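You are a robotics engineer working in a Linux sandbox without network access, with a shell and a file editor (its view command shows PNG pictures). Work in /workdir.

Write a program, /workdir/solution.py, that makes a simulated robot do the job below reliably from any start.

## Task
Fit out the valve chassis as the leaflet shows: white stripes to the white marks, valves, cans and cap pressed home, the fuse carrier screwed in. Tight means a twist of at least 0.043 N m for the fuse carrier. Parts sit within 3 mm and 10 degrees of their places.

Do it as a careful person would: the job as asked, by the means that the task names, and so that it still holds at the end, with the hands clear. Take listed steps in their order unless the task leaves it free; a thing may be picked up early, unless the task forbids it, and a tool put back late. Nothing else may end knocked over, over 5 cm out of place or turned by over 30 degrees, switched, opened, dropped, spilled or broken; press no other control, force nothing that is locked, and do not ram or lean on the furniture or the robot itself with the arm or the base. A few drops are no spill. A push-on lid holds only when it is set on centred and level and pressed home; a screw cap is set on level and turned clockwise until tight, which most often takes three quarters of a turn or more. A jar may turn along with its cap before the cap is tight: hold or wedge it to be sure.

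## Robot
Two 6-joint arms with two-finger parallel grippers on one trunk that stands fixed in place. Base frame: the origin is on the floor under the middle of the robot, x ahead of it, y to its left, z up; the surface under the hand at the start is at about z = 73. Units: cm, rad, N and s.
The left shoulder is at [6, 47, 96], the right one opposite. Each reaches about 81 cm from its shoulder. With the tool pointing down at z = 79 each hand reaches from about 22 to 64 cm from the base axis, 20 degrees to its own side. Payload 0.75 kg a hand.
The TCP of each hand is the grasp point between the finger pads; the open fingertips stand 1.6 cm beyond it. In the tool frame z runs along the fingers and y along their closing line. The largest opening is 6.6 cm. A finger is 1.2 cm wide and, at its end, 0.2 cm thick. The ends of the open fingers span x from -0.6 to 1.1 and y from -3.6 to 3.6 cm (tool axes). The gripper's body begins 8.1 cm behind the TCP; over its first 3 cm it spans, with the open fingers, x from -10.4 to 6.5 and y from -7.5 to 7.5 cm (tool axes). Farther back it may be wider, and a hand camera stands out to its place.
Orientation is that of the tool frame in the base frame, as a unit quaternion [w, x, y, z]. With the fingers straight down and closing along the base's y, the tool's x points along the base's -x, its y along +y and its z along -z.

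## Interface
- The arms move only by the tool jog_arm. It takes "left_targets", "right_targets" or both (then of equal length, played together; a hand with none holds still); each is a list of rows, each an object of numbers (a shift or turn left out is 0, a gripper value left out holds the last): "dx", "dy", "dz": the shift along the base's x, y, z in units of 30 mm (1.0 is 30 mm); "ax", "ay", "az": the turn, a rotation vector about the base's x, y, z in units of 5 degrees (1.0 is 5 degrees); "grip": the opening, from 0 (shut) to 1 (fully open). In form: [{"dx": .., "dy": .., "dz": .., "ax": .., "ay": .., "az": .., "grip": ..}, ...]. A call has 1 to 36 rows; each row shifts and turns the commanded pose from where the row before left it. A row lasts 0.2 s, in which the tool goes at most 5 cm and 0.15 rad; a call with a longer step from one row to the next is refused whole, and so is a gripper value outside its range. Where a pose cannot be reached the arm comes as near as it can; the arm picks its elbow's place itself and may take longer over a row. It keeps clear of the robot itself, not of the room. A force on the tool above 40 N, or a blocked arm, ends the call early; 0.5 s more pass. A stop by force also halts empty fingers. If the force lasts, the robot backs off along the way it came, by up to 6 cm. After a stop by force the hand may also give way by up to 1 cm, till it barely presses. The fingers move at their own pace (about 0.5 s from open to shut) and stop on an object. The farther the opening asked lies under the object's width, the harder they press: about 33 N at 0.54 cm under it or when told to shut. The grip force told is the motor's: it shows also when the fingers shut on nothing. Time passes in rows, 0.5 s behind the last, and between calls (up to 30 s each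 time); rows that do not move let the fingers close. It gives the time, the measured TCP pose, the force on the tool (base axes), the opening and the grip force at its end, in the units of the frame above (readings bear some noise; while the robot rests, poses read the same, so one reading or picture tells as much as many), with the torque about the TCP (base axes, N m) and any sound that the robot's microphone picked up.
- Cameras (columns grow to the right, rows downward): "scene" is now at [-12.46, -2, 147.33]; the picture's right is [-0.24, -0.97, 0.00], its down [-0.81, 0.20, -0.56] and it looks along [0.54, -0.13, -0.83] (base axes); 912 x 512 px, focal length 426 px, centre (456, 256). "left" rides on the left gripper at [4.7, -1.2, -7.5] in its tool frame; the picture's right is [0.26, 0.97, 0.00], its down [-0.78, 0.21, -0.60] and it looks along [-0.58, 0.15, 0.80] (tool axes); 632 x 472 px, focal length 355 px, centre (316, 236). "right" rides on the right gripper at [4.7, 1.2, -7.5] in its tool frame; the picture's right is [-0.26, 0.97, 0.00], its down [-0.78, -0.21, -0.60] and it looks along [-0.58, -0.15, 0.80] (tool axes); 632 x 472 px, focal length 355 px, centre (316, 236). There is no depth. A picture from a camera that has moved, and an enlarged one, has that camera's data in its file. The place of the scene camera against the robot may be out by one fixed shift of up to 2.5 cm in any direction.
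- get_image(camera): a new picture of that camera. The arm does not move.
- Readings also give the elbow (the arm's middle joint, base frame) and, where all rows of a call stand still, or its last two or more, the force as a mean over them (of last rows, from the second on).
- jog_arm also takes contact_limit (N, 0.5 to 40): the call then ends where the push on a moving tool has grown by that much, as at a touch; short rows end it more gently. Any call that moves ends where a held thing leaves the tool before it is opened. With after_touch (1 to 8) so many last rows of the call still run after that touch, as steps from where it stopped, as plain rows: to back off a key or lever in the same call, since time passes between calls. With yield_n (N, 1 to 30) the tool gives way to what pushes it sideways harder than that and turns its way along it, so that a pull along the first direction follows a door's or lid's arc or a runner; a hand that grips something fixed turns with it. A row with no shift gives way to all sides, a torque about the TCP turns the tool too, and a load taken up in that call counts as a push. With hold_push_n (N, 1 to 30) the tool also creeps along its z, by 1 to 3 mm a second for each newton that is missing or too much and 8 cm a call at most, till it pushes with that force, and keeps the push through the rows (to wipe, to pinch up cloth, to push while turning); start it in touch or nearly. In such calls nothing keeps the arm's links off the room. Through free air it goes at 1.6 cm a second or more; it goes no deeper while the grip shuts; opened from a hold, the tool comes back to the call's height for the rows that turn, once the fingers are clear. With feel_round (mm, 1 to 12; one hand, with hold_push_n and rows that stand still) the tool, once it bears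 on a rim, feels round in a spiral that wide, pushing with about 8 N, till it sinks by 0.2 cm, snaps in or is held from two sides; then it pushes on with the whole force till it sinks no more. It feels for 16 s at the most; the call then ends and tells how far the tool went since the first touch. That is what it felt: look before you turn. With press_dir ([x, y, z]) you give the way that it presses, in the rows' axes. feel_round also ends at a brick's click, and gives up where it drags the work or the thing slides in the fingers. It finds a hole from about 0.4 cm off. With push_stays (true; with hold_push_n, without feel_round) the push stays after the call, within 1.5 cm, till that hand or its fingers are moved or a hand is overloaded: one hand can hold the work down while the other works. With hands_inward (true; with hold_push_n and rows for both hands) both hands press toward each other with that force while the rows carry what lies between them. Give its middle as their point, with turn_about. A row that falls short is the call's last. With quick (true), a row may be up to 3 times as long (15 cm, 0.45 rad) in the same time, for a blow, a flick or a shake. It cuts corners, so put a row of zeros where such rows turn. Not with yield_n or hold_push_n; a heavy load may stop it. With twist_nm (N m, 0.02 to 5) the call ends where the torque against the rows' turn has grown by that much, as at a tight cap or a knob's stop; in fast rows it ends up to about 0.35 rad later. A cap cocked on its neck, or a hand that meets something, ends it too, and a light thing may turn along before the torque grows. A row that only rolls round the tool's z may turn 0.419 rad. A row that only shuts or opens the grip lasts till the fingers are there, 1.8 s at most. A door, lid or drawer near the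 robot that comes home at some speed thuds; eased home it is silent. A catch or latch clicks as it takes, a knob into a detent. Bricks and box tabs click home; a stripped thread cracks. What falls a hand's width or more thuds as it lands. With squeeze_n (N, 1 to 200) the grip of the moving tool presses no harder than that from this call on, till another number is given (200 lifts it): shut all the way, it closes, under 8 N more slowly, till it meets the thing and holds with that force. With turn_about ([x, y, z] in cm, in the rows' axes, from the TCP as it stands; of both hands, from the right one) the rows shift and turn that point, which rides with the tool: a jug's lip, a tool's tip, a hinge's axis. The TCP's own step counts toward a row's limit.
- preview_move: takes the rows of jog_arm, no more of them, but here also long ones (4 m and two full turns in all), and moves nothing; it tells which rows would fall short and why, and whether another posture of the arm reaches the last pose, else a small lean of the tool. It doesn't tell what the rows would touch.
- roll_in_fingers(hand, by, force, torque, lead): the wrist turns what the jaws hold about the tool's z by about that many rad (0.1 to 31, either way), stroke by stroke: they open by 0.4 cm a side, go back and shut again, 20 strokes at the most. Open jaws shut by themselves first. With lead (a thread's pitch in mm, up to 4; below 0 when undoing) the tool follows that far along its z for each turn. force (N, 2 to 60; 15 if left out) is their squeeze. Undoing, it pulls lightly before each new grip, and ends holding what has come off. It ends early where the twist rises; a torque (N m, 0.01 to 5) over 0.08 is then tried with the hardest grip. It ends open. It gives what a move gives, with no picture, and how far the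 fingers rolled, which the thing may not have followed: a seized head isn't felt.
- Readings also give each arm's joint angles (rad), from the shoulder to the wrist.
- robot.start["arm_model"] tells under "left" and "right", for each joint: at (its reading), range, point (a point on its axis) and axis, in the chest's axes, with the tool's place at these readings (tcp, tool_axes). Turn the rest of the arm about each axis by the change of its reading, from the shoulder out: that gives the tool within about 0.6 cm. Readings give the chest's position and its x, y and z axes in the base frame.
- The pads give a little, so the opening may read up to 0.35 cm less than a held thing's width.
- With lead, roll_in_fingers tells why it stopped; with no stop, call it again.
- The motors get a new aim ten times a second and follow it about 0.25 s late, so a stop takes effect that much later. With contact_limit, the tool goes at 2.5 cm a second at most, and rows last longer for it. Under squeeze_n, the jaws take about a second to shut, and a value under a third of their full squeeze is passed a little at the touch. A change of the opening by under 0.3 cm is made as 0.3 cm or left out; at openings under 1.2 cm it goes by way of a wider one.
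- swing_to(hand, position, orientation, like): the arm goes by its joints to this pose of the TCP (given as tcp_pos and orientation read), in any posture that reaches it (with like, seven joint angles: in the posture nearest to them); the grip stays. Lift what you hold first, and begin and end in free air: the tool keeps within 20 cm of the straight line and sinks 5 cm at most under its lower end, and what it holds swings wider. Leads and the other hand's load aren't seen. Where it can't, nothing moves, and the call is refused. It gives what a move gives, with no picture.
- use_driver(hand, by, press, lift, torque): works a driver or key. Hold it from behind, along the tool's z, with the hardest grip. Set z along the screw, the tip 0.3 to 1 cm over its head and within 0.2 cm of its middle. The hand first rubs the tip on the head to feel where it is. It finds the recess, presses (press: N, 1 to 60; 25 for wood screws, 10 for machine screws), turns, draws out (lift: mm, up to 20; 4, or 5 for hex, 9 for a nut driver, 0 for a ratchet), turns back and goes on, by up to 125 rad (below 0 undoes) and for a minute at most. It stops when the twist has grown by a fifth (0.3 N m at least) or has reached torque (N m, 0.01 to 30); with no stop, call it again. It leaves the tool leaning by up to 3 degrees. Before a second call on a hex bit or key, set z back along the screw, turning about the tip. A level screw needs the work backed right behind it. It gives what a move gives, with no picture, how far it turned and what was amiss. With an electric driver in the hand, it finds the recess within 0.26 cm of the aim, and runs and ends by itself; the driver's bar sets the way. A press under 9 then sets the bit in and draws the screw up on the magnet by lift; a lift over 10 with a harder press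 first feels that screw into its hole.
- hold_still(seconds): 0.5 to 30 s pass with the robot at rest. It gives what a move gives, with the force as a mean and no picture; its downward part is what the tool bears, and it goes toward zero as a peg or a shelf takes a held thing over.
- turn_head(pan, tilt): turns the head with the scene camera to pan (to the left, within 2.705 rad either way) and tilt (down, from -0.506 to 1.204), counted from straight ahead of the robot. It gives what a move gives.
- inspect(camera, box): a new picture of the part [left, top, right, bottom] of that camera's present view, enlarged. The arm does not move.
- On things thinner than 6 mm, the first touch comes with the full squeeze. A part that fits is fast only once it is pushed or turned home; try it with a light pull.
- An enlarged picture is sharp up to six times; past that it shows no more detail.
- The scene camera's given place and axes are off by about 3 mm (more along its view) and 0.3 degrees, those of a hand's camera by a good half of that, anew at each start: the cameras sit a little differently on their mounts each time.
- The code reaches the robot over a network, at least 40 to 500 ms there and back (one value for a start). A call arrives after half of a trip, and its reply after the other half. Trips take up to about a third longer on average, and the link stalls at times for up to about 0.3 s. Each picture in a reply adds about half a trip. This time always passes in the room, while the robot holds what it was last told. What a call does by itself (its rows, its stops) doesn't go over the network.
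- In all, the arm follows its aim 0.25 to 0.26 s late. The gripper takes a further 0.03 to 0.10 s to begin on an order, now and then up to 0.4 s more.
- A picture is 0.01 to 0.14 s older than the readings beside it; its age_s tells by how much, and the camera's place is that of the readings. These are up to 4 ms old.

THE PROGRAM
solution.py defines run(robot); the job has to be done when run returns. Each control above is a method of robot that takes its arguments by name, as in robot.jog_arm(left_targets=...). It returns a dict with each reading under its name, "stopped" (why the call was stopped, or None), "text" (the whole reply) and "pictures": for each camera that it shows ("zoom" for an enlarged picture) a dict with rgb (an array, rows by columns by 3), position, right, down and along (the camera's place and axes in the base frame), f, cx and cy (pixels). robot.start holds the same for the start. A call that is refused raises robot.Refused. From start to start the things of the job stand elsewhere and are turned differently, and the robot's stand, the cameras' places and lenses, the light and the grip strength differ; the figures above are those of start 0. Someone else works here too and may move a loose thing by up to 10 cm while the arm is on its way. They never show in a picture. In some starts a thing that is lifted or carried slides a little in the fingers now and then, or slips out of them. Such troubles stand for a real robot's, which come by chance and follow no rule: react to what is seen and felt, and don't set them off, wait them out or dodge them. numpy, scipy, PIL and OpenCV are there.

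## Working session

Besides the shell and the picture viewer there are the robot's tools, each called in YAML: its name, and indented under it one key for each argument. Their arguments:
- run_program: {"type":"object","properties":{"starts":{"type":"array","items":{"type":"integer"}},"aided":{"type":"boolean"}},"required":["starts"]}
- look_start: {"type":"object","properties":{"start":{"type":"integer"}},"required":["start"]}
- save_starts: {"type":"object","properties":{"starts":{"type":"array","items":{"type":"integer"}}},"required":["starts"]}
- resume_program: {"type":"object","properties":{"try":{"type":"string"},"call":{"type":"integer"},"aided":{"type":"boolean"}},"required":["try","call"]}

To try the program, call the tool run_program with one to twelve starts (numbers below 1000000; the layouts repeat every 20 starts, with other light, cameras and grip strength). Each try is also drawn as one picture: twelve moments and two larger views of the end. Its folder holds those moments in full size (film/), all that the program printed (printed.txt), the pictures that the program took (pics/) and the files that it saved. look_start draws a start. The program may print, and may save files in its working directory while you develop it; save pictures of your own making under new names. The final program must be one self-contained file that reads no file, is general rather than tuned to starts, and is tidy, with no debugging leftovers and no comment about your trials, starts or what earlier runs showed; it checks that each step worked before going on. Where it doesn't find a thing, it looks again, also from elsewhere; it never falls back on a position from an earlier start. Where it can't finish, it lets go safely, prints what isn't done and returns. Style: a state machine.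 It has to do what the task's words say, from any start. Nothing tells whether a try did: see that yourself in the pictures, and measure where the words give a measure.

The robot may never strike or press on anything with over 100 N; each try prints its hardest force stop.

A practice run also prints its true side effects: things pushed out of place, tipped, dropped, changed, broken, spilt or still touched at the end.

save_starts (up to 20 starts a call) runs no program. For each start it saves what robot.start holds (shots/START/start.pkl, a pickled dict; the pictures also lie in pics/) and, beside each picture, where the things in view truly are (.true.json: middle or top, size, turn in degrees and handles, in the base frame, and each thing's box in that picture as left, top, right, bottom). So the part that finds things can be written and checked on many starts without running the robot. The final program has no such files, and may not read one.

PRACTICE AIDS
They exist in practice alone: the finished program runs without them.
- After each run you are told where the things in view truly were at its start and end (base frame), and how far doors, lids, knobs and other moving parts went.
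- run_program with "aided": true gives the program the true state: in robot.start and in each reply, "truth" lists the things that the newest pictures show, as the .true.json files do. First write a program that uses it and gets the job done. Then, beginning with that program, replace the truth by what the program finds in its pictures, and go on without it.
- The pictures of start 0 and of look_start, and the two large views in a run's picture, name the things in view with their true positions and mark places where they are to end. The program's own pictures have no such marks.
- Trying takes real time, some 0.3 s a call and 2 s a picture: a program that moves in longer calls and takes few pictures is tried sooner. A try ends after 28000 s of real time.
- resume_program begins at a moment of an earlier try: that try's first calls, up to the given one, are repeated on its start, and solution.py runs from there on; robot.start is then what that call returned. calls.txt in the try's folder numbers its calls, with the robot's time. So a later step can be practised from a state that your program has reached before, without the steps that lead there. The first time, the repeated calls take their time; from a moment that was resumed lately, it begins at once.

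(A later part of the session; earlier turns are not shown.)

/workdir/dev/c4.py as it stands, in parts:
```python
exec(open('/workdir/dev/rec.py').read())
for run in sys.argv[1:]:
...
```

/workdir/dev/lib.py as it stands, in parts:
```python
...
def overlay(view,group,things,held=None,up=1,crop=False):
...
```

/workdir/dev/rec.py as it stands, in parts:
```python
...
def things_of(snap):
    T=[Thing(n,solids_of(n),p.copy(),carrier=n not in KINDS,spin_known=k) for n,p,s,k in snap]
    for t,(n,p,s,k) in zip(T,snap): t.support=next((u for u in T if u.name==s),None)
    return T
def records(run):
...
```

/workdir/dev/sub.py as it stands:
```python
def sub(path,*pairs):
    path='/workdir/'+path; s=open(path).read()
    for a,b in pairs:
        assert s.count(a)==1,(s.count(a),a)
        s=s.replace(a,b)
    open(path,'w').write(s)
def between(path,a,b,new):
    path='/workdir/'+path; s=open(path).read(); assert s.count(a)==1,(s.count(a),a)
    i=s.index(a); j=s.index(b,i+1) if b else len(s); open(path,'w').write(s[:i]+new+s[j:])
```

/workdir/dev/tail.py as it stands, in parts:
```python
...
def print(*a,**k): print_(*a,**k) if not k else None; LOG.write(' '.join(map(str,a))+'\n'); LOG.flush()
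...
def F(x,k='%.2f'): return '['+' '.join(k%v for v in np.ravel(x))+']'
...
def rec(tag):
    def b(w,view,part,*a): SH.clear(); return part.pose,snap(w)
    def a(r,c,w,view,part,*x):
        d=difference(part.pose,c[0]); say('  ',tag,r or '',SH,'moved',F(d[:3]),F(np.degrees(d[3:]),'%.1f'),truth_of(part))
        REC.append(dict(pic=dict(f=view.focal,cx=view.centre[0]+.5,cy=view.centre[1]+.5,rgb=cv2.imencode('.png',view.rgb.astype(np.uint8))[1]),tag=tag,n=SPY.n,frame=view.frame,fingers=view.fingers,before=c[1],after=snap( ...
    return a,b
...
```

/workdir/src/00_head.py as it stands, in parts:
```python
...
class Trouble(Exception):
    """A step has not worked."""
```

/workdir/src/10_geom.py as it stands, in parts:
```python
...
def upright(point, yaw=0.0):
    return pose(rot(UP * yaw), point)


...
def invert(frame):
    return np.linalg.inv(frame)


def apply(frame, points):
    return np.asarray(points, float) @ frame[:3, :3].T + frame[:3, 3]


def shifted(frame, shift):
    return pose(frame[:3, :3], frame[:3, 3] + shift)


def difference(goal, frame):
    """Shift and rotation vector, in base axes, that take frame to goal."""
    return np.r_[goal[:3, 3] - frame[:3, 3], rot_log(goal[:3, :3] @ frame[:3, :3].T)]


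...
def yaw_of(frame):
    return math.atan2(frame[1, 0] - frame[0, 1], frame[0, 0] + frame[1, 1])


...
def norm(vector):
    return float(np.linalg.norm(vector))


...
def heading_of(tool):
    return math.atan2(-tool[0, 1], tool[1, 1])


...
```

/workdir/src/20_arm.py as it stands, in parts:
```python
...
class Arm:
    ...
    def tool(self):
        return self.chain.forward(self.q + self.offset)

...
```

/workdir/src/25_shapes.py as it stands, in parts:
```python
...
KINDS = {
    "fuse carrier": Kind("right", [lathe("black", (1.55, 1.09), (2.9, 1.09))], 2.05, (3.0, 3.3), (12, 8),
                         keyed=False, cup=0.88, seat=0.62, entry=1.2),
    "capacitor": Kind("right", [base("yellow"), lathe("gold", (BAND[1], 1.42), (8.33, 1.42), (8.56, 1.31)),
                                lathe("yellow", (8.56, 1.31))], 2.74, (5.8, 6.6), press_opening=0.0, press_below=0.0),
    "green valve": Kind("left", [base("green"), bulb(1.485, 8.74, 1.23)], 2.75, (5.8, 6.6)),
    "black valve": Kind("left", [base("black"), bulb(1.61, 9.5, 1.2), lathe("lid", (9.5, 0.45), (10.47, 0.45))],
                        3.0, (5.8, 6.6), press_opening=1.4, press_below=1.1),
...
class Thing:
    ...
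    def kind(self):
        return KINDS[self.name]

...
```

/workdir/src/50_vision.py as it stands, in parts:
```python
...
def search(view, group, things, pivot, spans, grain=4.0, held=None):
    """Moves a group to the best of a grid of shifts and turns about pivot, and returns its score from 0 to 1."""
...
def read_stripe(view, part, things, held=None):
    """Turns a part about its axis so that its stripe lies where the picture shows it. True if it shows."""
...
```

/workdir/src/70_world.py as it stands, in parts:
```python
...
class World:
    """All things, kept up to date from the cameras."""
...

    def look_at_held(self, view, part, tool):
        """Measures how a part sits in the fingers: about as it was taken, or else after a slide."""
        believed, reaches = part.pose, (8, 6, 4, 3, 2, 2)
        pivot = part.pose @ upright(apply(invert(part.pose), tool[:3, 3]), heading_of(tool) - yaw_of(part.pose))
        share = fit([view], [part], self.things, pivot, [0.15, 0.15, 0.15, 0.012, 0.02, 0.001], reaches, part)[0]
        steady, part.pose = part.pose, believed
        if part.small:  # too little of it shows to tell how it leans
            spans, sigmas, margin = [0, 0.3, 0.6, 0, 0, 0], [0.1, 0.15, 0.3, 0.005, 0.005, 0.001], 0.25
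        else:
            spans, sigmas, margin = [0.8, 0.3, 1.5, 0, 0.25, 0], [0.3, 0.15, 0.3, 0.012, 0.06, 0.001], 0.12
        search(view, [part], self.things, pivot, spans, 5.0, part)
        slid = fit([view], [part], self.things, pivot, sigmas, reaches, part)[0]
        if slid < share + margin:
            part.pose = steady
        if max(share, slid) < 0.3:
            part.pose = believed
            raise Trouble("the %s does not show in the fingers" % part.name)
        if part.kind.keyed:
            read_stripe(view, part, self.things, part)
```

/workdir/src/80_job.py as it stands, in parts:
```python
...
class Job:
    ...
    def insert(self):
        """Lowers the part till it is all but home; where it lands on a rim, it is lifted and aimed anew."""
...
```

View /tmp/m.png

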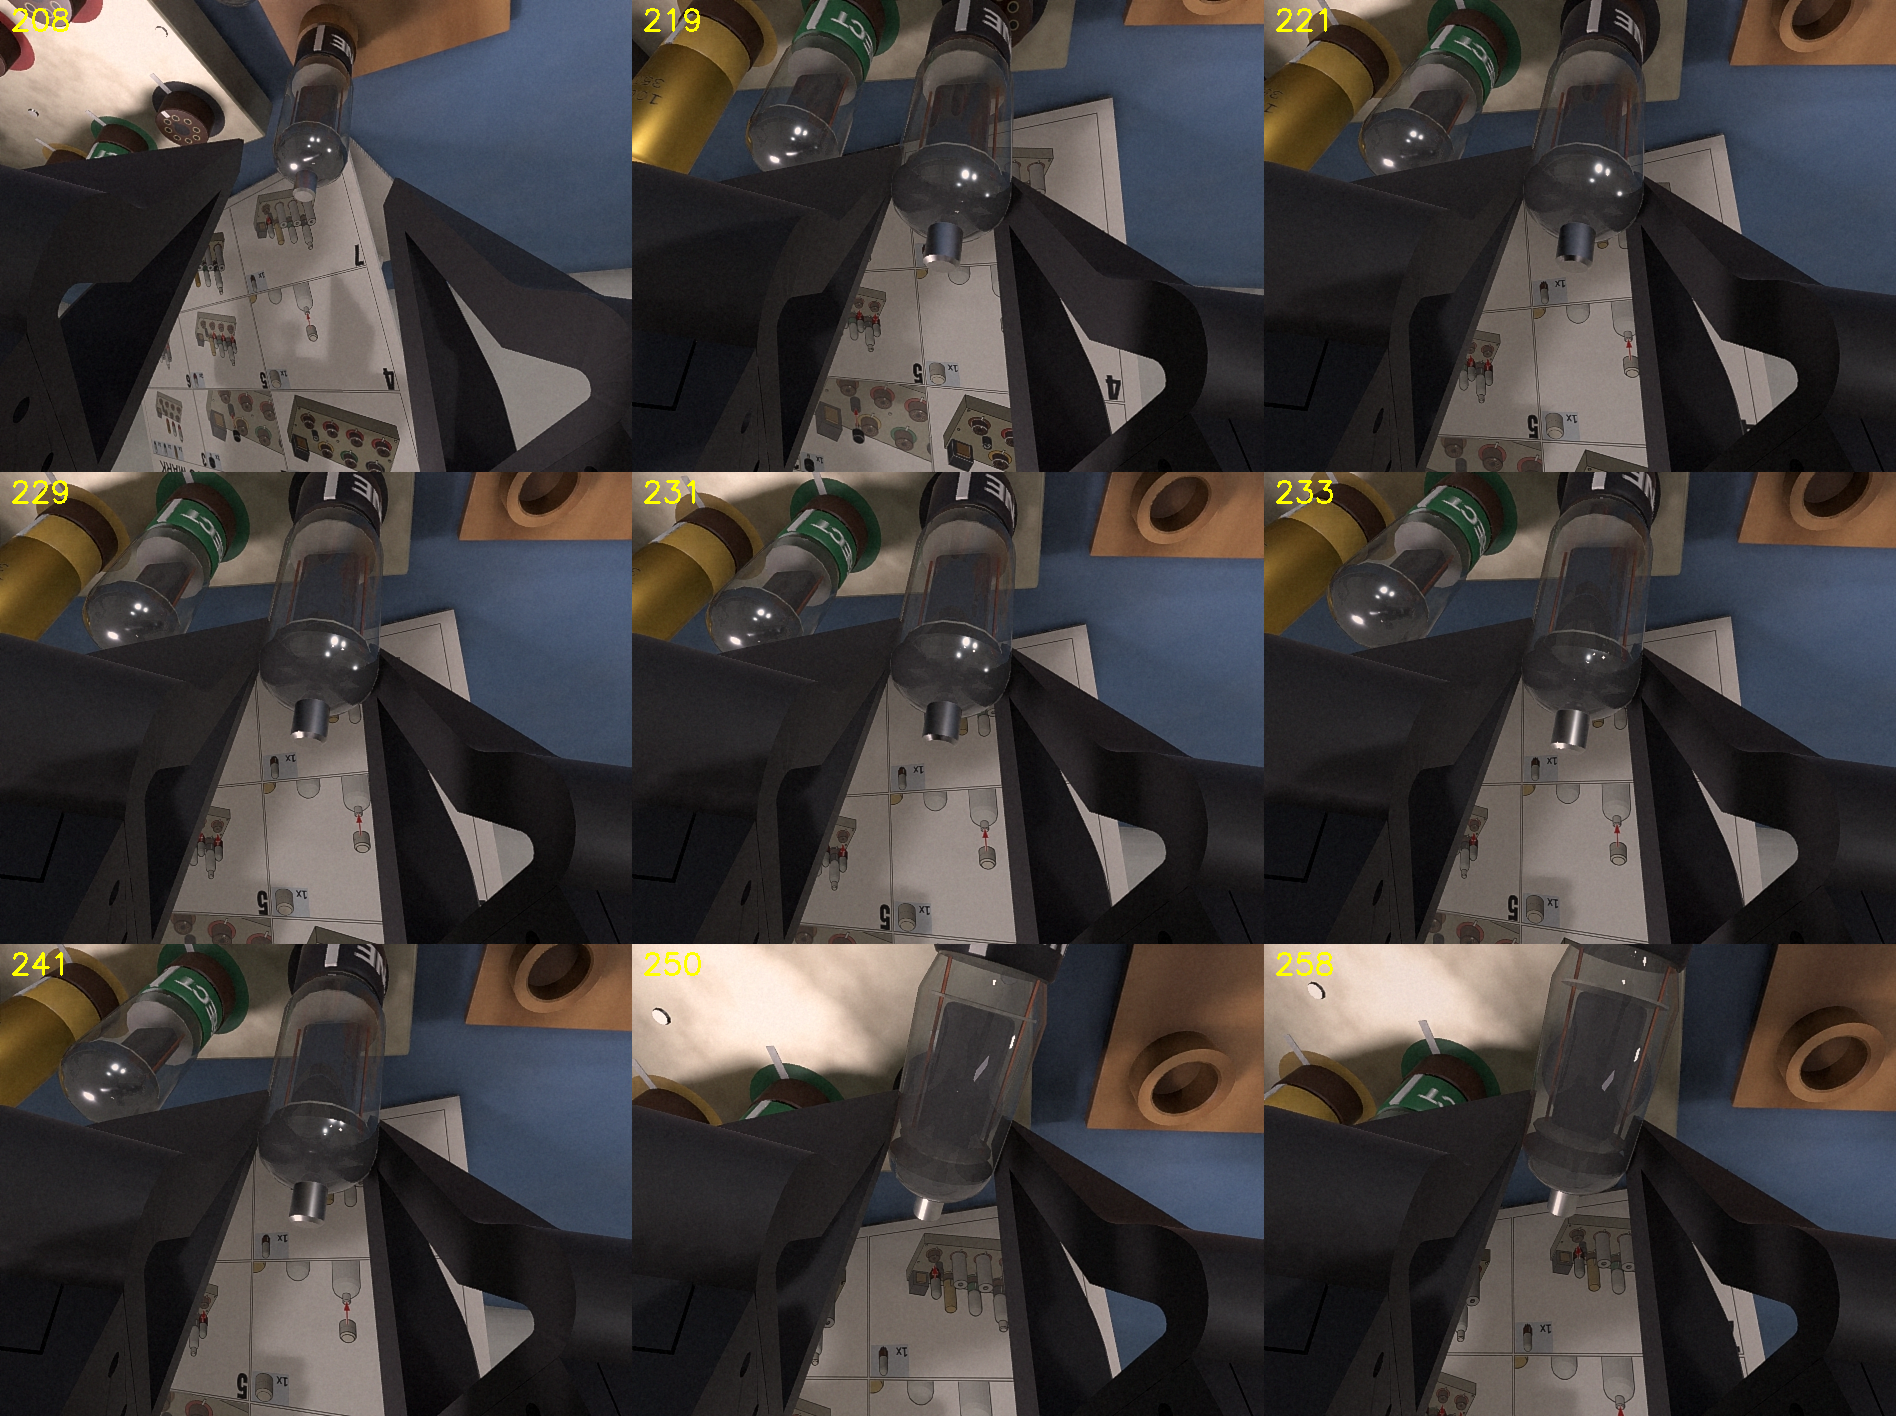

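```bash
cd /workdir; cat > dev/v142.py <<'E'
exec(open('/workdir/dev/rec.py').read())
ims=[]
for run,cnt in (('035_start142',4),('035_start140',1),('035_start145',1)):
  k=0
  for r in records(run):
    if r['tag']!='held': continue
    T=things_of(r['before']); part=T[r['part']]
    if part.name!='black valve': continue
    k+=1
    if k>cnt: break
    for key in ('before','after'):
        T=things_of(r[key]); part=T[r['part']]
        im=overlay(r['view'],[part],T,part,up=1.4)[:430,280:640].copy()
        cv2.putText(im,'%s %d %s'%(run[-3:],r['n'],key),(5,420),0,.7,(0,255,255),2); ims.append(im)
cv2.imwrite('/tmp/m.png',np.vstack([np.hstack(ims[i:i+4]) for i in (0,4,8)]))
E
python3 dev/v142.py; cat src/50_vision.py
```

```text
# ---------------------------------------------------------------- matching the shapes to pictures

TONE_AXES = np.array([[0.35, 0.35, 0.35], [1.0, -1.0, 0.0], [0.0, -1.0, 1.0]], np.float32).T
DARK = 20.0


def tone(rgb):
    """Log brightness and two log colour ratios: their steps hardly depend on the light."""
    return np.log(np.asarray(rgb, np.float32) + DARK) @ TONE_AXES


def sample(image, pixels):
    flat = pixels.reshape(-1, pixels.shape[-2], 2).astype(np.float32)
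    values = cv2.remap(image, flat, None, cv2.INTER_LINEAR, borderMode=cv2.BORDER_REPLICATE)
    return values.reshape(*pixels.shape[:-1], *image.shape[2:])


def nearest(image, pixels):
    return image[tuple(np.rint(pixels).astype(int).T[::-1])]


def camera_frame(picture):
    left, _, right = np.linalg.svd(np.array([picture["right"], picture["down"], picture["along"]]).T)
    return pose(left @ right, picture["position"])


@dataclass
class Outline:
    """Points on the visible edges of a thing, in its own frame."""
    points: np.ndarray
    normals: np.ndarray  # outward, in the picture
    contrast: np.ndarray  # expected step of tone from outside to inside


class View:
    """A picture, the true pose of its camera, and the fingers that hide a part of it."""

    def __init__(self, picture, frame, fingers=()):
        self.rgb = np.asarray(picture["rgb"], np.float32)
        self.frame, self.fingers = frame, fingers
        self.focal, self.centre = picture["f"], np.array([picture["cx"], picture["cy"]]) - 0.5
        self.size = np.array(self.rgb.shape[1::-1])

    def pixels(self, seen):
        return seen[..., :2] / np.maximum(seen[..., 2:], 0.1) * self.focal + self.centre

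    def project(self, points):
        return self.pixels(apply(invert(self.frame), points))

    def ground(self, pixel, level):
        """The point at a height that shows at a pixel."""
        ray = self.frame[:3, :3] @ np.r_[(pixel - self.centre) / self.focal, 1]
        return self.frame[:3, 3] + ray * (level - self.frame[2, 3]) / ray[2]

    def inside(self, pixels, margin=3):
        return np.all((pixels > margin) & (pixels < self.size - 1 - margin), axis=-1)

    def hull(self, points):
        """The corners of a convex solid's outline, in the camera's frame."""
        seen = apply(invert(self.frame), points)
        front, behind = seen[seen[:, 2] > 1], seen[seen[:, 2] <= 1]
        shares = (front[:, 2:] - 1) / (front[:, 2:] - behind[:, 2])
        cuts = front[:, None] + (behind - front[:, None]) * shares[..., None]
        seen = np.vstack([front, cuts.reshape(-1, 3)])
        if len(seen) < 3:
            return None
        return seen[cv2.convexHull(self.pixels(seen).astype(np.float32), returnPoints=False)[:, 0]]

    def paint(self, things, held=None):
        """A picture of solid numbers, and per number its thing, colour and outline. Number 0 is the background."""
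        def farness(thing):
            top = apply(thing.pose, UP * thing.height)
            return thing.carrier, norm((top - self.frame[:3, 3])[:2]) - 0.3 * top[2]

        def hulls(thing):
            from_above = apply(invert(thing.pose), self.frame[:3, 3])[2] > 2
            return [(thing, colour, self.hull(apply(thing.pose, points)))
                    for colour, points in thing.solids[::1 if from_above else -1]]

        standing = sorted((thing for thing in things if thing is not held), key=farness, reverse=True)
        solids = [solid for thing in standing for solid in hulls(thing)]
        solids += [(None, "black", self.hull(finger)) for finger in self.fingers] + (hulls(held) if held else [])
        solids = [(None, "table", None)] + [solid for solid in solids if solid[2] is not None]
        numbers = np.zeros(self.rgb.shape[:2], np.uint16)
        for number, (_, _, hull) in enumerate(solids[1:], 1):
            cv2.fillConvexPoly(numbers, np.rint(self.pixels(hull) * 16).astype(np.int32), number, shift=4)
        return numbers, solids

    def outline(self, group, things, held=None):
        """The visible edges of a group of things, in the frame of the first."""
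        numbers, solids = self.paint(things, held)
        spacing = 2.0 if len(group) == 1 and group[0].small else 4.0
        tones = tone([COLOURS[colour] for _, colour, _ in solids])
        found = [(np.zeros((0, 3)), np.zeros((0, 2)), np.zeros((0, 3)))]
        for number, (thing, _, hull) in enumerate(solids):
            if thing not in group or len(hull) < 3:
                continue
            hull = np.vstack([hull, hull[:1]])
            corners = self.pixels(hull)
            sides = np.diff(corners, axis=0)
            reached = np.r_[0, np.cumsum(np.hypot(*sides.T))]
            along = np.arange(spacing / 2, reached[-1], spacing)
            side = np.searchsorted(reached, along) - 1
            pixels = np.stack([np.interp(along, reached, values) for values in corners.T], axis=1)
            depth = 1 / np.interp(along, reached, 1 / hull[:, 2])
            normals = sides[side][:, ::-1] * [1, -1] / np.diff(reached)[side, None]
            shown = self.inside(pixels)
            pixels, depth, normals = pixels[shown], depth[shown], normals[shown]
            inner, outer = (nearest(numbers, pixels + normals * step) for step in (-1.2, 2.0))
            contrast = tones[number] - tones[outer]
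            keep = (inner == number) & (outer < number) & contrast.any(axis=1)
            seen = np.c_[(pixels - self.centre) / self.focal, np.ones(len(pixels))] * depth[:, None]
            found.append((apply(invert(group[0].pose) @ self.frame, seen[keep]), normals[keep], contrast[keep]))
        return Outline(*(np.vstack(column) for column in zip(*found)))


def agreement(steps, expected):
    """How much steps of tone look like the expected ones: about their size if alike, near 0 if not."""
    size = np.linalg.norm(expected, axis=-1)
    along = (steps * expected).sum(axis=-1) / size
    sure = 0.85 * np.clip(size / 0.6, 0, 1)
    length = np.linalg.norm(steps, axis=-1)
    return sure * np.maximum(along, 0) ** 2 / (length + 1e-6) + (1 - sure) * length


def carry(group, motion):
    for thing in group:
        thing.pose = motion @ thing.pose


def search(view, group, things, pivot, spans, grain=4.0, held=None):
    """Moves a group to the best of a grid of shifts and turns about pivot, and returns its score from 0 to 1."""
    edges = view.outline(group, things, held)
    if len(edges.points) < 12:
        return 0.0
    chosen = np.linspace(0, len(edges.points) - 1, min(len(edges.points), 240)).astype(int)
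    seen = apply(invert(view.frame) @ group[0].pose, edges.points[chosen])
    across = np.c_[edges.normals[chosen], np.zeros(len(chosen))] * seen[:, 2:] * grain * 0.9 / view.focal
    probes = apply(invert(pivot) @ view.frame, np.vstack([seen - across, seen + across]))
    to_camera = invert(view.frame) @ pivot
    grid = []
    for axis, span in zip(np.eye(6), spans):
        nudged = view.pixels(apply(to_camera @ small_pose(axis * 1e-3), probes)) - view.pixels(apply(to_camera, probes))
        count = math.ceil(span * np.sqrt((nudged ** 2).sum(axis=1).mean()) * 1e3 / grain - 0.3)
        grid.append(np.linspace(-span, span, 2 * count + 1) if count else [0.0])
    trials = np.stack(np.meshgrid(*grid), axis=-1).reshape(-1, 6)
    tones = tone(cv2.GaussianBlur(view.rgb, (0, 0), grain / 3))
    scores = []
    for batch in np.array_split(trials, 1 + len(trials) // 1000):
        turns = (to_camera[:3, :3] @ Rotation.from_rotvec(batch[:, 3:]).as_matrix()).astype(np.float32)
        shifts = apply(to_camera, batch[:, None, :3])
        pixels = view.pixels(probes.astype(np.float32) @ turns.transpose(0, 2, 1) + shifts)
        inner, outer = np.split(sample(tones, pixels), 2, axis=1)
        full = np.clip(0.5 * np.linalg.norm(edges.contrast[chosen], axis=1), 0.2, 0.6)
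        scores.append(np.minimum(agreement(inner - outer, edges.contrast[chosen]) / full, 1).mean(axis=1))
    scores = np.concatenate(scores)
    carry(group, pivot @ small_pose(trials[scores.argmax()]) @ invert(pivot))
    return float(scores.max())


def nearest_edges(view, pixels, edges, reach):
    """Distance along each normal to the picture's best fitting edge, and whether there is one."""
    steps = np.arange(-reach - 1.5, reach + 1.6, 0.5)
    profile = sample(cv2.GaussianBlur(view.rgb, (0, 0), 0.7), pixels[:, None] + edges.normals[:, None] * steps[:, None])
    slope = (profile[:, :-2] - profile[:, 2:]) / (profile.mean(axis=1, keepdims=True) + DARK) @ TONE_AXES
    strength = agreement(slope, edges.contrast[:, None])
    before, middle, after = strength[:, :-2], strength[:, 1:-1], strength[:, 2:]
    steps = steps[2:-2]
    rating = np.minimum(middle, 0.15) * (middle >= before) * (middle >= after) * np.exp(-1.2 * (steps / reach) ** 2)
    best = np.arange(len(pixels)), rating.argmax(axis=1)
    bend = np.minimum(before[best] - 2 * middle[best] + after[best], -1e-6)
    return steps[best[1]] + 0.25 * (before[best] - after[best]) / bend, (rating[best] > 0) & (middle[best] > 0.03)


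def fit(views, group, things, pivot, sigmas, reaches=(6, 4, 3, 2, 2), held=None):
    """Lays a group's edges on those of the pictures, by shifts and turns about pivot that are likely within sigmas.

    Returns the share of edge points that were met and the covariance of the result.
    """
    x, share, prior = np.zeros(6), 0.0, np.diag(1 / np.square(sigmas))
    information = prior
    for reach in reaches:
        rows, gaps, total = [], [], 0
        for view in views:
            edges = view.outline(group, things, held)
            total += len(edges.points)
            if not len(edges.points):
                continue
            points = apply(invert(pivot @ small_pose(x)) @ group[0].pose, edges.points)
            pixels = view.project(apply(pivot @ small_pose(x), points))
            gap, found = nearest_edges(view, pixels, edges, reach)
            nudged = [view.project(apply(pivot @ small_pose(x + axis * 1e-4), points)) - pixels for axis in np.eye(6)]
            rows.append((np.array(nudged) * edges.normals).sum(axis=2).T[found] * 1e4)
            gaps.append(gap[found])
        if total < 12:
            return 0.0, np.linalg.inv(prior)
        rows, gaps, step = np.vstack(rows), np.concatenate(gaps), np.zeros(6)
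        for _ in range(8):
            weights = 0.25 / (1 + ((gaps - rows @ step) / (reach / 4)) ** 2)
            information = rows.T * weights @ rows + prior
            step = np.linalg.solve(information, rows.T @ (weights * gaps) - prior @ x)
        carry(group, pivot @ small_pose(x + step) @ invert(pivot @ small_pose(x)))
        x = x + step
        share = float((np.abs(gaps - rows @ step) < 1.0).sum() / total)
    return share, np.linalg.inv(information)


def patches(view, colour, things, size):
    """Middles of patches of a colour, about size pixels wide, that lie on the table and are none of the things."""
    tones = tone(cv2.GaussianBlur(view.rgb, (0, 0), 1.0))
    around = tone(cv2.medianBlur(view.rgb.astype(np.uint8), 2 * round(2 * size) + 1))
    likeness = np.minimum(agreement(tones - around, tone(COLOURS[colour]) - tone(COLOURS["table"])), 0.3)
    explained = cv2.dilate(view.paint(things)[0], np.ones((5, 5), np.uint8)) > 0
    table = tones[..., 2] - tones[..., 1] > 0.15
    count, labels, boxes, middles = cv2.connectedComponentsWithStats(np.uint8((likeness > 0.15) & ~explained))
    rated = []
    for label in range(1, count):
        if boxes[label, 4] > 0.15 * size ** 2 and boxes[label, 2:4].max() < 1.7 * size:
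            distance = cv2.distanceTransform(np.uint8(labels != label), cv2.DIST_L2, 3)
            ring = (distance > 3) & (distance < 0.6 * size) & ~explained
            if table[ring].sum() > 0.75 * ring.sum():
                rated.append((likeness[labels == label].sum(), tuple(middles[label])))
    return [np.array(middle) for _, middle in sorted(rated, reverse=True)]


def read_stripe(view, part, things, held=None):
    """Turns a part about its axis so that its stripe lies where the picture shows it. True if it shows."""
    numbers, solids = view.paint(things, held)
    own = [number for number, (thing, colour, _) in enumerate(solids) if thing is part and colour == part.solids[0][0]]
    angles = np.radians(np.arange(-180, 180, 2.0))
    outward = np.stack([-np.cos(angles), -np.sin(angles), 0 * angles], axis=1)
    heights = np.linspace(BAND[0] + 0.25, BAND[1] - 0.2, 7)
    points = apply(part.pose, outward[:, None] * (BAND[2] + 0.03) + heights[:, None] * UP)
    pixels = view.project(points)
    towards = apply(invert(part.pose), view.frame[:3, 3])[:2]
    facing = outward[:, :2] @ towards - BAND[2] > 0.2 * norm(towards)
    shown = view.inside(pixels, 0) & facing[:, None]
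    shown[shown] = np.isin(nearest(numbers, pixels[shown]), own)
    whiteness = np.log(sample(view.rgb, pixels).min(axis=2) + DARK)
    ridge = whiteness - np.maximum(np.roll(whiteness, 7, axis=0), np.roll(whiteness, -7, axis=0))
    usable = shown & np.roll(shown, 5, axis=0) & np.roll(shown, -5, axis=0)
    # Letters are shorter than the stripe, so they fail at some height.
    strength = np.sort(np.where(usable, ridge, np.inf), axis=1)[:, 0]
    strength[usable.sum(axis=1) < 4] = 0.0
    peak = int(strength.argmax())
    if strength[peak] < 0.2:
        return False
    near = np.arange(-7, 8)
    white = whiteness[(peak + near) % len(angles)][:, usable[peak]].mean(axis=1)
    white = np.maximum(white - (white.max() + max(white[0], white[-1])) / 2, 0)
    part.pose = part.pose @ upright([0, 0, 0], angles[peak] + math.radians(2) * (near @ white) / white.sum())
    part.spin_known = True
    return True
```

View /tmp/m.png

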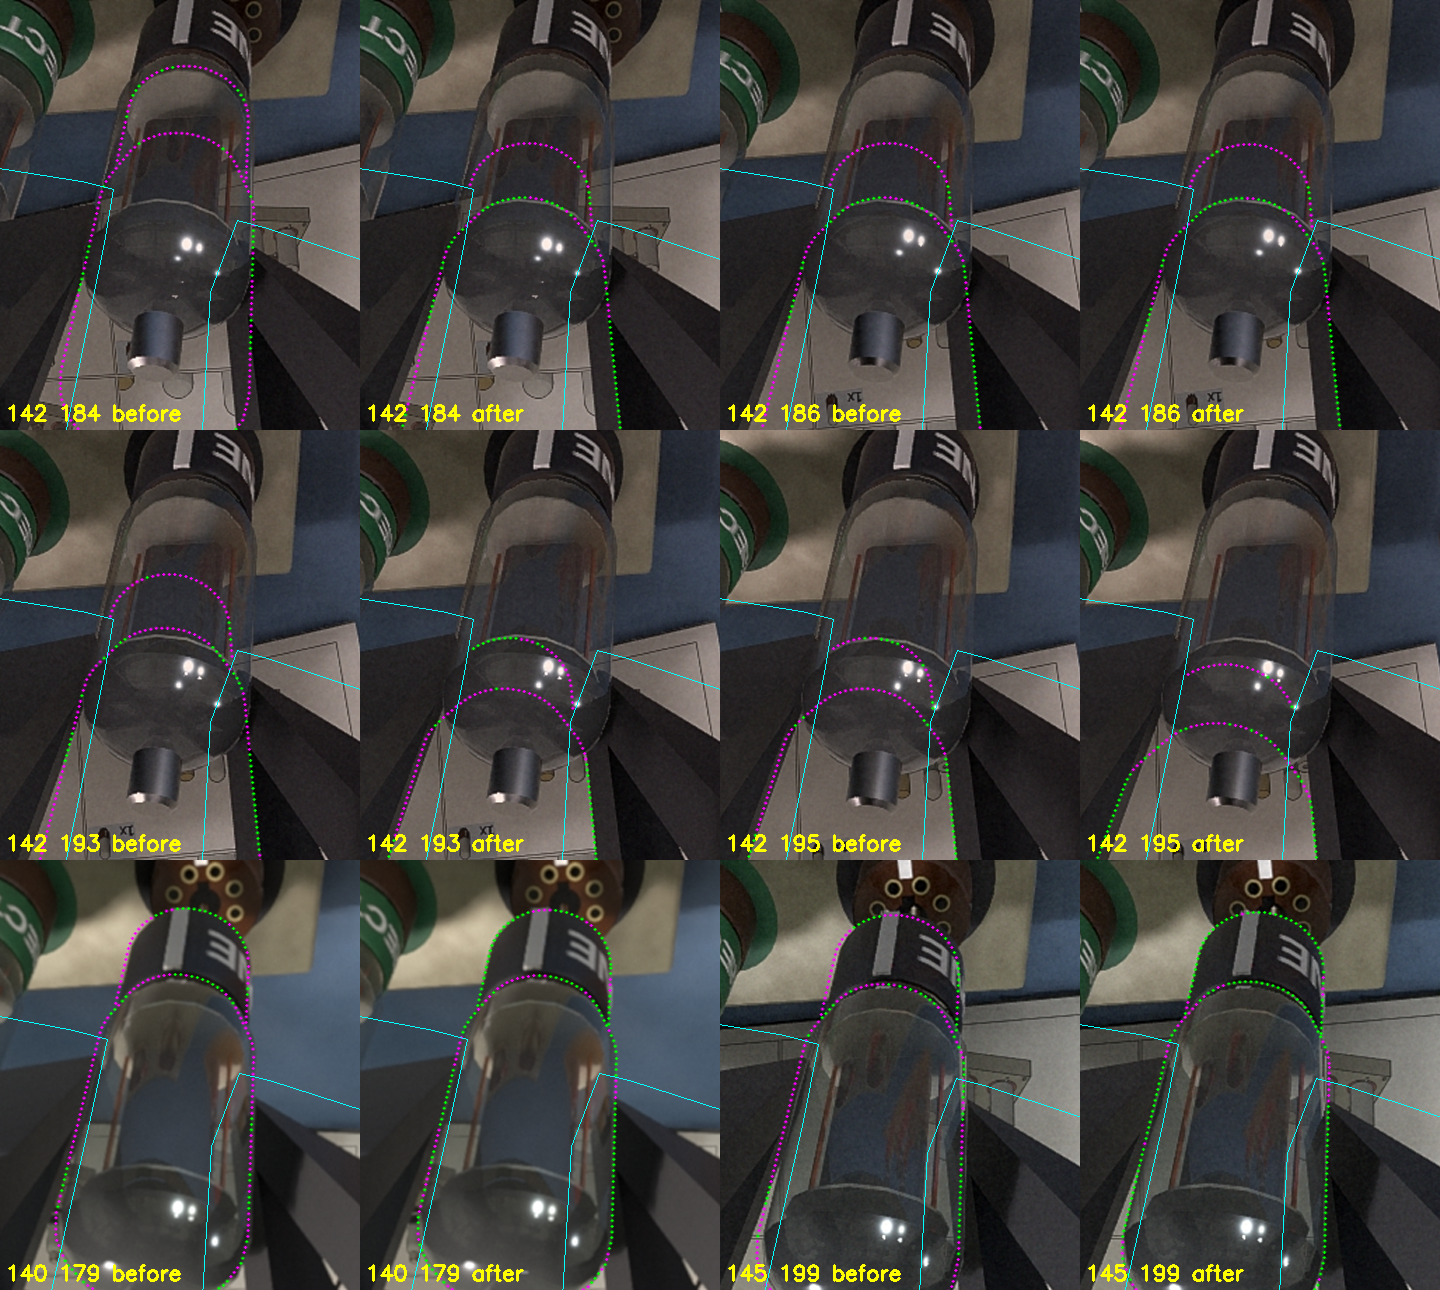

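```bash
cd /workdir; ls runs | wc -l; grep -l "left the fingers" runs/*/log.txt runs/*/printed.txt 2>/dev/null | head -20; echo; grep -h -i "held thing\|left the tool\|leaves" runs/*/log.txt | sort | uniq -c | head; python3 - <<'E'
import glob,re,collections,numpy as np
S=collections.defaultdict(list); big=[]
runs=[f for f in sorted(glob.glob('/workdir/runs/0[123]*/log.txt'))]
print(len(runs), collections.Counter(f.split('/')[3][:3] for f in runs))
for f in runs:
    name=None; first=False
    for l in open(f):
        m=re.match(r'(align|take) (.*) #',l)
        if m:
            if m[1]=='take': first=True
            name=m[2]
        m=re.match(r'\s+held \w* \[([\d., ]+)\] moved \[(.*?)\] \[(.*?)\]',l)
        if m:
            sh=eval(m[1]); mv=np.array(m[2].split(),float)
            if isinstance(sh,tuple) and int(f.split('/')[3][:3])>=23: S[name].append(max(sh))
            if first and np.linalg.norm(mv)>.35 and int(f.split('/')[3][:3])>=15: big.append((f.split('/')[3],name,sh,m[2],m[3]))
            first=False
for k,v in S.items(): print(k,len(v),np.percentile(v,[0,1,5,25,50,95]).round(2), sorted(v)[:8])
for b in big: print(*b)
E
```

```text
115

93 Counter({'019': 12, '023': 12, '026': 12, '027': 12, '035': 12, '015': 6, '016': 6, '018': 6, '025': 5, '024': 4, '011': 1, '012': 1, '013': 1, '014': 1, '017': 1, '034': 1})
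fuse carrier 59 [0.58 0.63 0.7  0.8  0.86 1.  ] [0.58, 0.67, 0.67, 0.7, 0.72, 0.75, 0.76, 0.76]
capacitor 57 [0.64 0.65 0.7  0.73 0.77 0.83] [0.64, 0.65, 0.68, 0.7, 0.7, 0.71, 0.71, 0.72]
green valve 60 [0.49 0.5  0.53 0.68 0.73 0.81] [0.49, 0.5, 0.52, 0.53, 0.54, 0.56, 0.57, 0.6]
black valve 66 [0.35 0.36 0.64 0.67 0.74 0.83] [0.35, 0.37, 0.4, 0.64, 0.65, 0.65, 0.65, 0.65]
white cap 55 [0.71 0.71 0.72 0.75 0.78 0.87] [0.71, 0.71, 0.71, 0.72, 0.73, 0.73, 0.74, 0.74]
red valve 154 [0.54 0.57 0.6  0.67 0.7  0.77] [0.54, 0.55, 0.59, 0.59, 0.59, 0.59, 0.6, 0.6]
can 157 [0.71 0.72 0.77 0.85 0.89 0.94] [0.71, 0.71, 0.72, 0.75, 0.75, 0.76, 0.77, 0.77]
brown valve 54 [0.56 0.57 0.62 0.66 0.71 0.79] [0.56, 0.58, 0.59, 0.63, 0.63, 0.64, 0.64, 0.65]
019_start27 fuse carrier (0.76, 1.0) 0.47 0.22 -0.04 8.2 -10.2 0.0
025_start90 green valve (0.36, 0.74) -0.14 0.16 -0.88 0.1 0.2 -6.3
026_start104 brown valve (0.35, 0.58) -0.15 -0.25 -0.73 -2.1 1.9 1.5
026_start118 brown valve (0.59, 0.82) 0.20 0.14 0.26 1.1 -1.4 0.9
027_start123 black valve (0.36, 0.7) 0.09 -0.06 -0.56 0.0 -0.4 0.1
027_start129 can (0.42, 0.9) 0.16 0.04 -0.48 0.6 -0.1 0.0
027_start129 can (0.38, 0.87) 0.04 0.02 -0.51 0.5 0.0 -0.0
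035_start142 black valve (0.23, 0.37) 1.15 -0.53 1.71 -5.6 -13.3 0.1
```

```bash
cd /workdir; grep -n -B16 -A10 "Setback" runs/035_start144/log.txt | cut -c1-150; cat dev/faults.py
```

```text
20-   held  [0.7, 0.55] moved [0.08 0.07 -0.01] [0.0 0.0 -0.0] 
21-   chassis  [0.94] [0.03 0.02 0.02] 0.0 
22-insert fuse carrier #50 t=108 [52.02 -9.57 83.13] F [-3 -2 -0] op 2.02
23-   settle 1 [-0.07 -0.01 -0.14] [1 0 -0]
24-   lower 6 [0.01 0.00 -0.15] [-2 -1 6]
25-   let_go [0.01 -0.02 0.03] F was [-1 -1 1] 
26-screw fuse carrier #65 t=129 [52.13 -9.63 80.11] F [-0 0 0] op 3.01
27-   settle 4 [-0.09 -0.00 -0.27] [4 3 0]
28-   roll 2.40 [52.25 -9.56 80.14] [-6 -4 0] -0.02
29-   roll -2.40 [52.16 -9.55 79.61] [5 4 0] 0.03
30-   settle 3 [-0.01 0.00 -0.07] [3 3 0]
31-   roll 2.40 [52.22 -9.54 80.28] [-4 -4 -1] -0.04
32-   roll -2.40 [52.27 -9.52 80.27] [1 1 -1] -0.04
33-   roll 2.40 [52.27 -9.56 80.23] [2 1 4] -0.00
34-   roll -2.40 [52.27 -9.63 80.17] [-1 -2 -1] 0.03
35-   settle 4 [0.11 0.21 0.84] [-5 -3 0]
36:Setback: the jaws missed the fuse carrier.
37-recover fuse carrier #90 t=187 [52.39 -9.24 81.40] F [-3 -2 3] op 0.0
38-survey fuse carrier #93 t=193 [52.41 -9.23 94.18] F [6 4 1] op 3.01
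39-   find chassis 0.99 [52.44 -2.92 76.42] -0
40-   find leaflet 0.98 [71.74 -10.76 73.00] -4
41-   find left stand 0.89 [54.90 18.96 73.00] -6
42-   find right stand 0.95 [42.70 -27.98 73.00] -30
43-   find white cap 0.68 [41.27 23.61 73.00] -0
44-   shows fuse carrier [52.24 -9.52 77.04] 0.90
45-   shows fuse carrier [44.20 -25.38 73.90] 0.10
46-revisit fuse carrier #98 t=200 [33.77 -41.99 97.66] F [-1 1 -1] op 3.01
--
99-align black valve #189 t=374 [56.27 6.58 86.23] F [-1 1 -1] op 3.02
100-   held  [0.77, 0.78] moved [-0.11 -0.12 0.07] [-0.0 0.0 0.1] 
101-   chassis  [0.88] [0.02 0.02 0.00] -0.1 
102-insert black valve #190 t=374 [56.30 6.61 86.20] F [-1 1 -1] op 3.02
103-   settle 4 [0.08 -0.07 0.21] [-1 1 -0]
104-   lower 10 [0.05 -0.06 0.09] [-2 1 6]
105-push_home black valve #205 t=398 [56.77 6.93 83.34] F [-2 1 6] op 3.02
106-    ! 209 jog_arm  heard: snap
107-   bear 4 [0.01 0.08 -0.16] [3 -2 19] True
108-   let_go [0.28 0.34 0.02] F was [-2 -1 -5] 
109-withdraw black valve #213 t=409 [57.02 7.25 83.24] F [-2 -0 -2] op 4.03
110-approach white cap #214 t=412 [56.96 7.24 90.03] F [-0 0 0] op 4.03
111-   plan 0.20 grip 2.2 h-34 t20 h-38 t20
112-   close  [0.72, 0.73] moved [-0.00 -0.02 0.04] [0.0 0.0 -0.0] 
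113-take white cap #216 t=416 [39.07 25.08 83.13] F [-0 -0 -1] op 3.14
114-   settle 1 [0.02 0.03 0.12] [-0 -0 -1]
115:Setback: the jaws missed the white cap.
116-recover white cap #221 t=425 [41.29 23.61 75.37] F [1 -0 -1] op 0.0
117-survey white cap #224 t=431 [41.19 23.41 89.91] F [-0 1 0] op 2.59
118-   find chassis 0.95 [52.44 -2.92 76.42] -0
119-   find leaflet 1.00 [71.75 -10.73 73.00] -4
120-   find left stand 0.89 [54.89 18.95 73.00] -6
121-   find right stand 0.95 [42.73 -27.98 73.00] -30
122-   shows white cap [56.64 6.88 86.24] 0.31
123-   find white cap 0.64 [33.66 24.81 73.00] 0
124-approach white cap #229 t=435 [33.98 41.97 97.94] F [0 0 1] op 2.59
125-   plan 0.28 grip 2.2 h-69 t20 h-38 t20
# ======== injected faults
SEEN={}
def once(k):
    SEEN[k]=SEEN.get(k,0)+1; return SEEN[k]
def slip(j,why):
    j.arm.grip(j.part.kind.width+.7); say('FAULT',why); raise Trouble('injected '+why)
def f_roll(a,x,**k):
    if x==STROKE and once('stroke')==3: say('FAULT stroke'); raise Trouble('injected stroke')
hook(Arm,'roll',before=f_roll)
def f_bring(j):
    if j.part.name in('capacitor','red valve','can') and once('bring'+j.part.name)==1: slip(j,'drop at lift')
hook(Job,'bring',before=f_bring)
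def f_align(j):
    if j.part.name=='green valve' and once('green')==1: say('FAULT align'); raise Trouble('injected align')
hook(Job,'align',before=f_align)
def f_lower(j,g,fl):
    if j.part.name=='black valve' and once('black')==1:
        j.arm.move(raised(g,.9),pace=.3); slip(j,'drop in socket')
hook(Job,'lower',before=f_lower)
def f_press(j):
    if j.part.name=='can' and once('press')==2: say('FAULT press'); raise Trouble('injected press')
hook(Job,'press_top',before=f_press)
def f_insert(j):
    if j.part.name=='brown valve': say('FAULT insert'); j.setbacks=max(j.setbacks,3); raise Trouble('injected insert')
hook(Job,'insert',before=f_insert)
patches_=patches
def patches(view,*a): return patches_(view,*a) if view.fingers else []
finish_=Job.finish
def finish(j):
    r=finish_(j); j.world.survey(0.0,True,None)
    for p in j.fitted.values(): j.world.shows_at(p,p.pose)
Job.finish=finish
```

```bash
cd /workdir; python3 - <<'E'
import sys; sys.path.insert(0,'/workdir/dev')
from sub import *
p='/workdir/src/70_world.py'
s=open(p).read()
a=s.index('    def look_at_held'); 
new='''    def look_at_held(self, view, part, tool):
        """Measures how a part sits in the fingers: about as it was taken, or else after a short or a long slide."""
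        believed, reaches = part.pose, (8, 6, 4, 3, 2, 2)
        pivot = part.pose @ upright(apply(invert(part.pose), tool[:3, 3]), heading_of(tool) - yaw_of(part.pose))
        share = fit([view], [part], self.things, pivot, [0.15, 0.15, 0.15, 0.012, 0.02, 0.001], reaches, part)[0]
        best = part.pose
        if part.small:  # too little of it shows to tell how it leans
            spans, sigmas, margin = [0, 0.3, 0.6, 0, 0, 0], [0.1, 0.15, 0.3, 0.005, 0.005, 0.001], 0.25
        else:
            spans, sigmas, margin = [0.8, 0.3, 1.2, 0, 0.25, 0], [0.3, 0.15, 0.3, 0.012, 0.06, 0.001], 0.12
        for slide in (0.0, 2.2):
            if slide and (part.small or share > 0.6):
                break
            part.pose = shifted(believed, -believed[:3, 2] * slide)
            search(view, [part], self.things, pivot, spans, 5.0, part)
            slid = fit([view], [part], self.things, pivot, sigmas, reaches, part)[0]
            if slid > share + margin:
                share, best = slid, part.pose
        if share < 0.42:
            part.pose = believed
            raise Trouble("the %s does not show in the fingers" % part.name)
        part.pose = best
        if part.kind.keyed:
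            read_stripe(view, part, self.things, part)


'''
open(p,'w').write(s[:a]+new)
E
cat > dev/h5.py <<'E'
exec(open('/workdir/dev/rec.py').read())
ims=[]
for run in sys.argv[1:]:
  for r in records(run):
    if r['tag']!='held': continue
    T=things_of(r['before']); part=T[r['part']]; b=part.pose
    w=World(None); w.things=T; w.chassis=T[0]; w.parts=[t for t in T if t.name in KINDS]
    SH=[]; fit0=globals().get('fit0',fit)
    def fit(*a,**k):
        x=fit0(*a,**k); SH.append(round(x[0],2)); return x
    try: w.look_at_held(r['view'],part,*r['args']); ok=''
    except Trouble: ok='TROUBLE'
    old=things_of(r['after'])[r['part']]
    d=difference(part.pose,b)
    if len(SH)>2 or ok or norm(part.place-old.place)>.06:
        print(run,r['n'],part.name,SH,ok,'vs old',F(part.place-old.place),'moved',F(d[:3]),F(np.degrees(d[3:]),'%.1f'),flush=True)
        if '142' in run:
            im=overlay(r['view'],[part],T,part,up=1.4)[:430,280:640].copy(); ims.append(im)
if ims: cv2.imwrite('/tmp/m.png',np.hstack(ims[:4]))
E
time python3 dev/h5.py 035_start142
```

```text
035_start142 184 black valve [0.23, 0.3, 0.63]  vs old [-1.24 0.46 -4.09] moved [-0.09 -0.08 -2.38] [-0.2 -0.5 -0.1]
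035_start142 186 black valve [0.27, 0.36, 0.5]  vs old [-1.25 0.34 -3.77] moved [-1.23 0.35 -3.74] [3.3 7.8 -0.2]
035_start142 193 black valve [0.23, 0.36, 0.46] TROUBLE vs old [-1.07 0.49 -1.18] moved [0.00 0.00 0.00] [0.0 0.0 0.0]
035_start142 195 black valve [0.41, 0.59, 0.33]  vs old [-0.49 0.39 -0.22] moved [-0.77 0.60 1.20] [1.2 -0.5 0.2]
real	0m8.264s
user	0m8.599s
sys	0m0.278s
```

View /tmp/m.png

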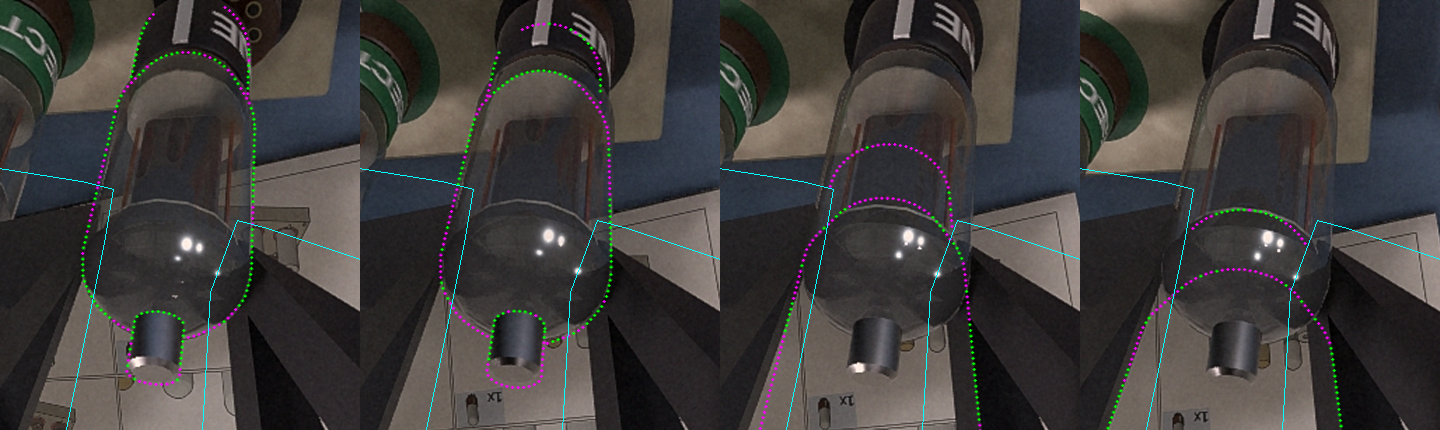

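```bash
cd /workdir; (python3 dev/h5.py $(ls runs | grep -E '^(023|026)') > /tmp/a.txt 2>&1 &  python3 dev/h5.py $(ls runs | grep -E '^(027|035|025)' | grep -v 142) > /tmp/b.txt 2>&1; wait); cat /tmp/a.txt /tmp/b.txt | cut -c1-170; cat dev/res137.py
```

```text
023_start60 162 green valve [0.57, 0.51, 0.3]  vs old [-0.00 0.00 -0.00] moved [0.10 0.01 0.01] [0.2 -0.4 -2.6]
023_start67 486 brown valve [0.52, 0.56, 0.32]  vs old [-0.00 -0.00 0.00] moved [-0.10 -0.13 0.10] [0.3 -0.2 1.6]
023_start68 171 green valve [0.49, 0.5, 0.4]  vs old [-0.00 0.00 0.00] moved [0.06 -0.07 0.03] [-0.9 0.5 1.7]
023_start72 160 green valve [0.56, 0.55, 0.29]  vs old [-0.00 0.00 0.00] moved [-0.03 -0.17 0.11] [-0.7 -0.3 -1.1]
023_start72 247 red valve [0.6, 0.58, 0.23]  vs old [-0.00 -0.00 -0.00] moved [0.04 -0.16 0.15] [-0.3 -0.2 -0.8]
023_start72 311 red valve [0.6, 0.6, 0.26]  vs old [0.00 -0.00 -0.00] moved [0.05 -0.16 0.12] [-1.1 -0.5 -1.3]
026_start100 262 red valve [0.6, 0.7, 0.31]  vs old [0.00 0.00 0.00] moved [0.05 0.03 0.13] [-0.7 -0.5 -0.8]
026_start104 517 brown valve [0.35, 0.58, 0.58]  vs old [0.00 0.00 0.00] moved [-0.15 -0.25 -0.73] [-2.1 1.9 1.5]
026_start104 519 brown valve [0.58, 0.57, 0.41]  vs old [0.00 0.00 0.00] moved [0.00 0.01 0.02] [0.2 -0.3 0.2]
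026_start106 165 green valve [0.54, 0.47, 0.39]  vs old [0.00 0.00 0.00] moved [0.16 -0.02 -0.00] [0.1 -0.6 -1.5]
026_start118 321 red valve [0.53, 0.64, 0.29]  vs old [0.00 0.00 0.00] moved [0.23 -0.04 0.13] [0.2 -0.4 3.1]
025_start85 180 green valve [0.5, 0.46, 0.38]  vs old [0.00 0.00 0.00] moved [0.04 -0.18 -0.04] [-0.3 -0.3 -2.0]
027_start120 147 green valve [0.52, 0.49, 0.39]  vs old [0.00 0.00 0.00] moved [0.00 0.00 0.08] [0.5 0.1 -3.7]
027_start120 282 red valve [0.59, 0.57, 0.29]  vs old [0.00 0.00 0.00] moved [-0.05 -0.00 -0.02] [0.1 0.3 0.2]
027_start121 243 red valve [0.55, 0.57, 0.24]  vs old [0.00 0.00 0.00] moved [0.11 0.01 0.07] [-0.8 -0.3 -1.0]
027_start121 308 red valve [0.51, 0.55, 0.28]  vs old [0.00 0.00 0.00] moved [0.07 0.00 0.13] [-0.6 -0.2 -0.9]
027_start127 285 red valve [0.6, 0.66, 0.29]  vs old [0.00 0.00 0.00] moved [-0.20 -0.01 0.16] [-0.7 0.1 0.5]
027_start132 232 red valve [0.51, 0.54, 0.39]  vs old [0.00 0.00 0.00] moved [-0.09 -0.12 0.06] [0.5 -0.5 -2.4]
035_start140 148 green valve [0.6, 0.57, 0.36]  vs old [0.00 0.00 0.00] moved [0.08 -0.01 -0.01] [-0.3 -0.2 -3.0]
035_start140 239 red valve [0.57, 0.59, 0.31]  vs old [0.00 0.00 0.00] moved [0.21 0.07 -0.03] [0.1 -0.6 -0.1]
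035_start140 306 red valve [0.59, 0.62, 0.22]  vs old [0.00 0.00 0.00] moved [0.13 0.07 0.07] [-0.5 -0.5 -1.4]
035_start149 325 red valve [0.6, 0.61, 0.28]  vs old [0.00 0.00 0.00] moved [0.08 -0.13 0.12] [-0.3 -0.5 -0.1]
035_start158 262 red valve [0.59, 0.62, 0.34]  vs old [0.00 0.00 0.00] moved [0.12 -0.02 0.03] [-0.5 -0.3 -0.0]
035_start158 329 red valve [0.56, 0.62, 0.26]  vs old [0.00 0.00 0.00] moved [0.07 0.01 0.06] [-0.5 -0.2 -1.0]
035_start159 192 black valve [0.6, 0.66, 0.45]  vs old [0.00 0.00 0.00] moved [0.04 -0.08 0.07] [-0.5 0.5 0.0]
# ======== resume test
def run(robot):
    global SPY,JOB
    st=pickle.load(open('/workdir/shots/17/start.pkl','rb'))
    class W:
        def __getattr__(s,k): return getattr(robot,k)
    w=W(); w.start={**st,**{k:v for k,v in robot.start.items() if k!='pictures'}}
    SPY=Spy(w); j=JOB=Job(SPY); a=j.arm=j.arms['right']; a.offset=np.radians([-0.09,0.38,-0.09,-2.57,2.35,1.80])
    a.lag=np.array([[-6,-34,-12,-5,-5,-2],[2,-7,1,3,0,3]])/1e3; a.command=a.q+a.lag.mean(0)
    j.world.chassis.pose=upright([52.08,-3.83,76.42]); j.part=[p for p in j.world.parts if p.name=='fuse carrier'][0]; j.aim=a.tool
    def show(tag):
        t=[t for t in robot.get_image(camera='right')['truth'] if 'fuse' in t['name']]; print_(tag,F(a.tool[:3,3]),a.opening,t and (t[0]['centre'],t[0]['tilt'],t[0]['yaw']))
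    hook(Arm,'grip',lambda r,c,a,x,**k:show('grip %.2f %s'%(x,k)))
    j.let_go(j.world.chassis,j.seat); print_(j.screw())
```

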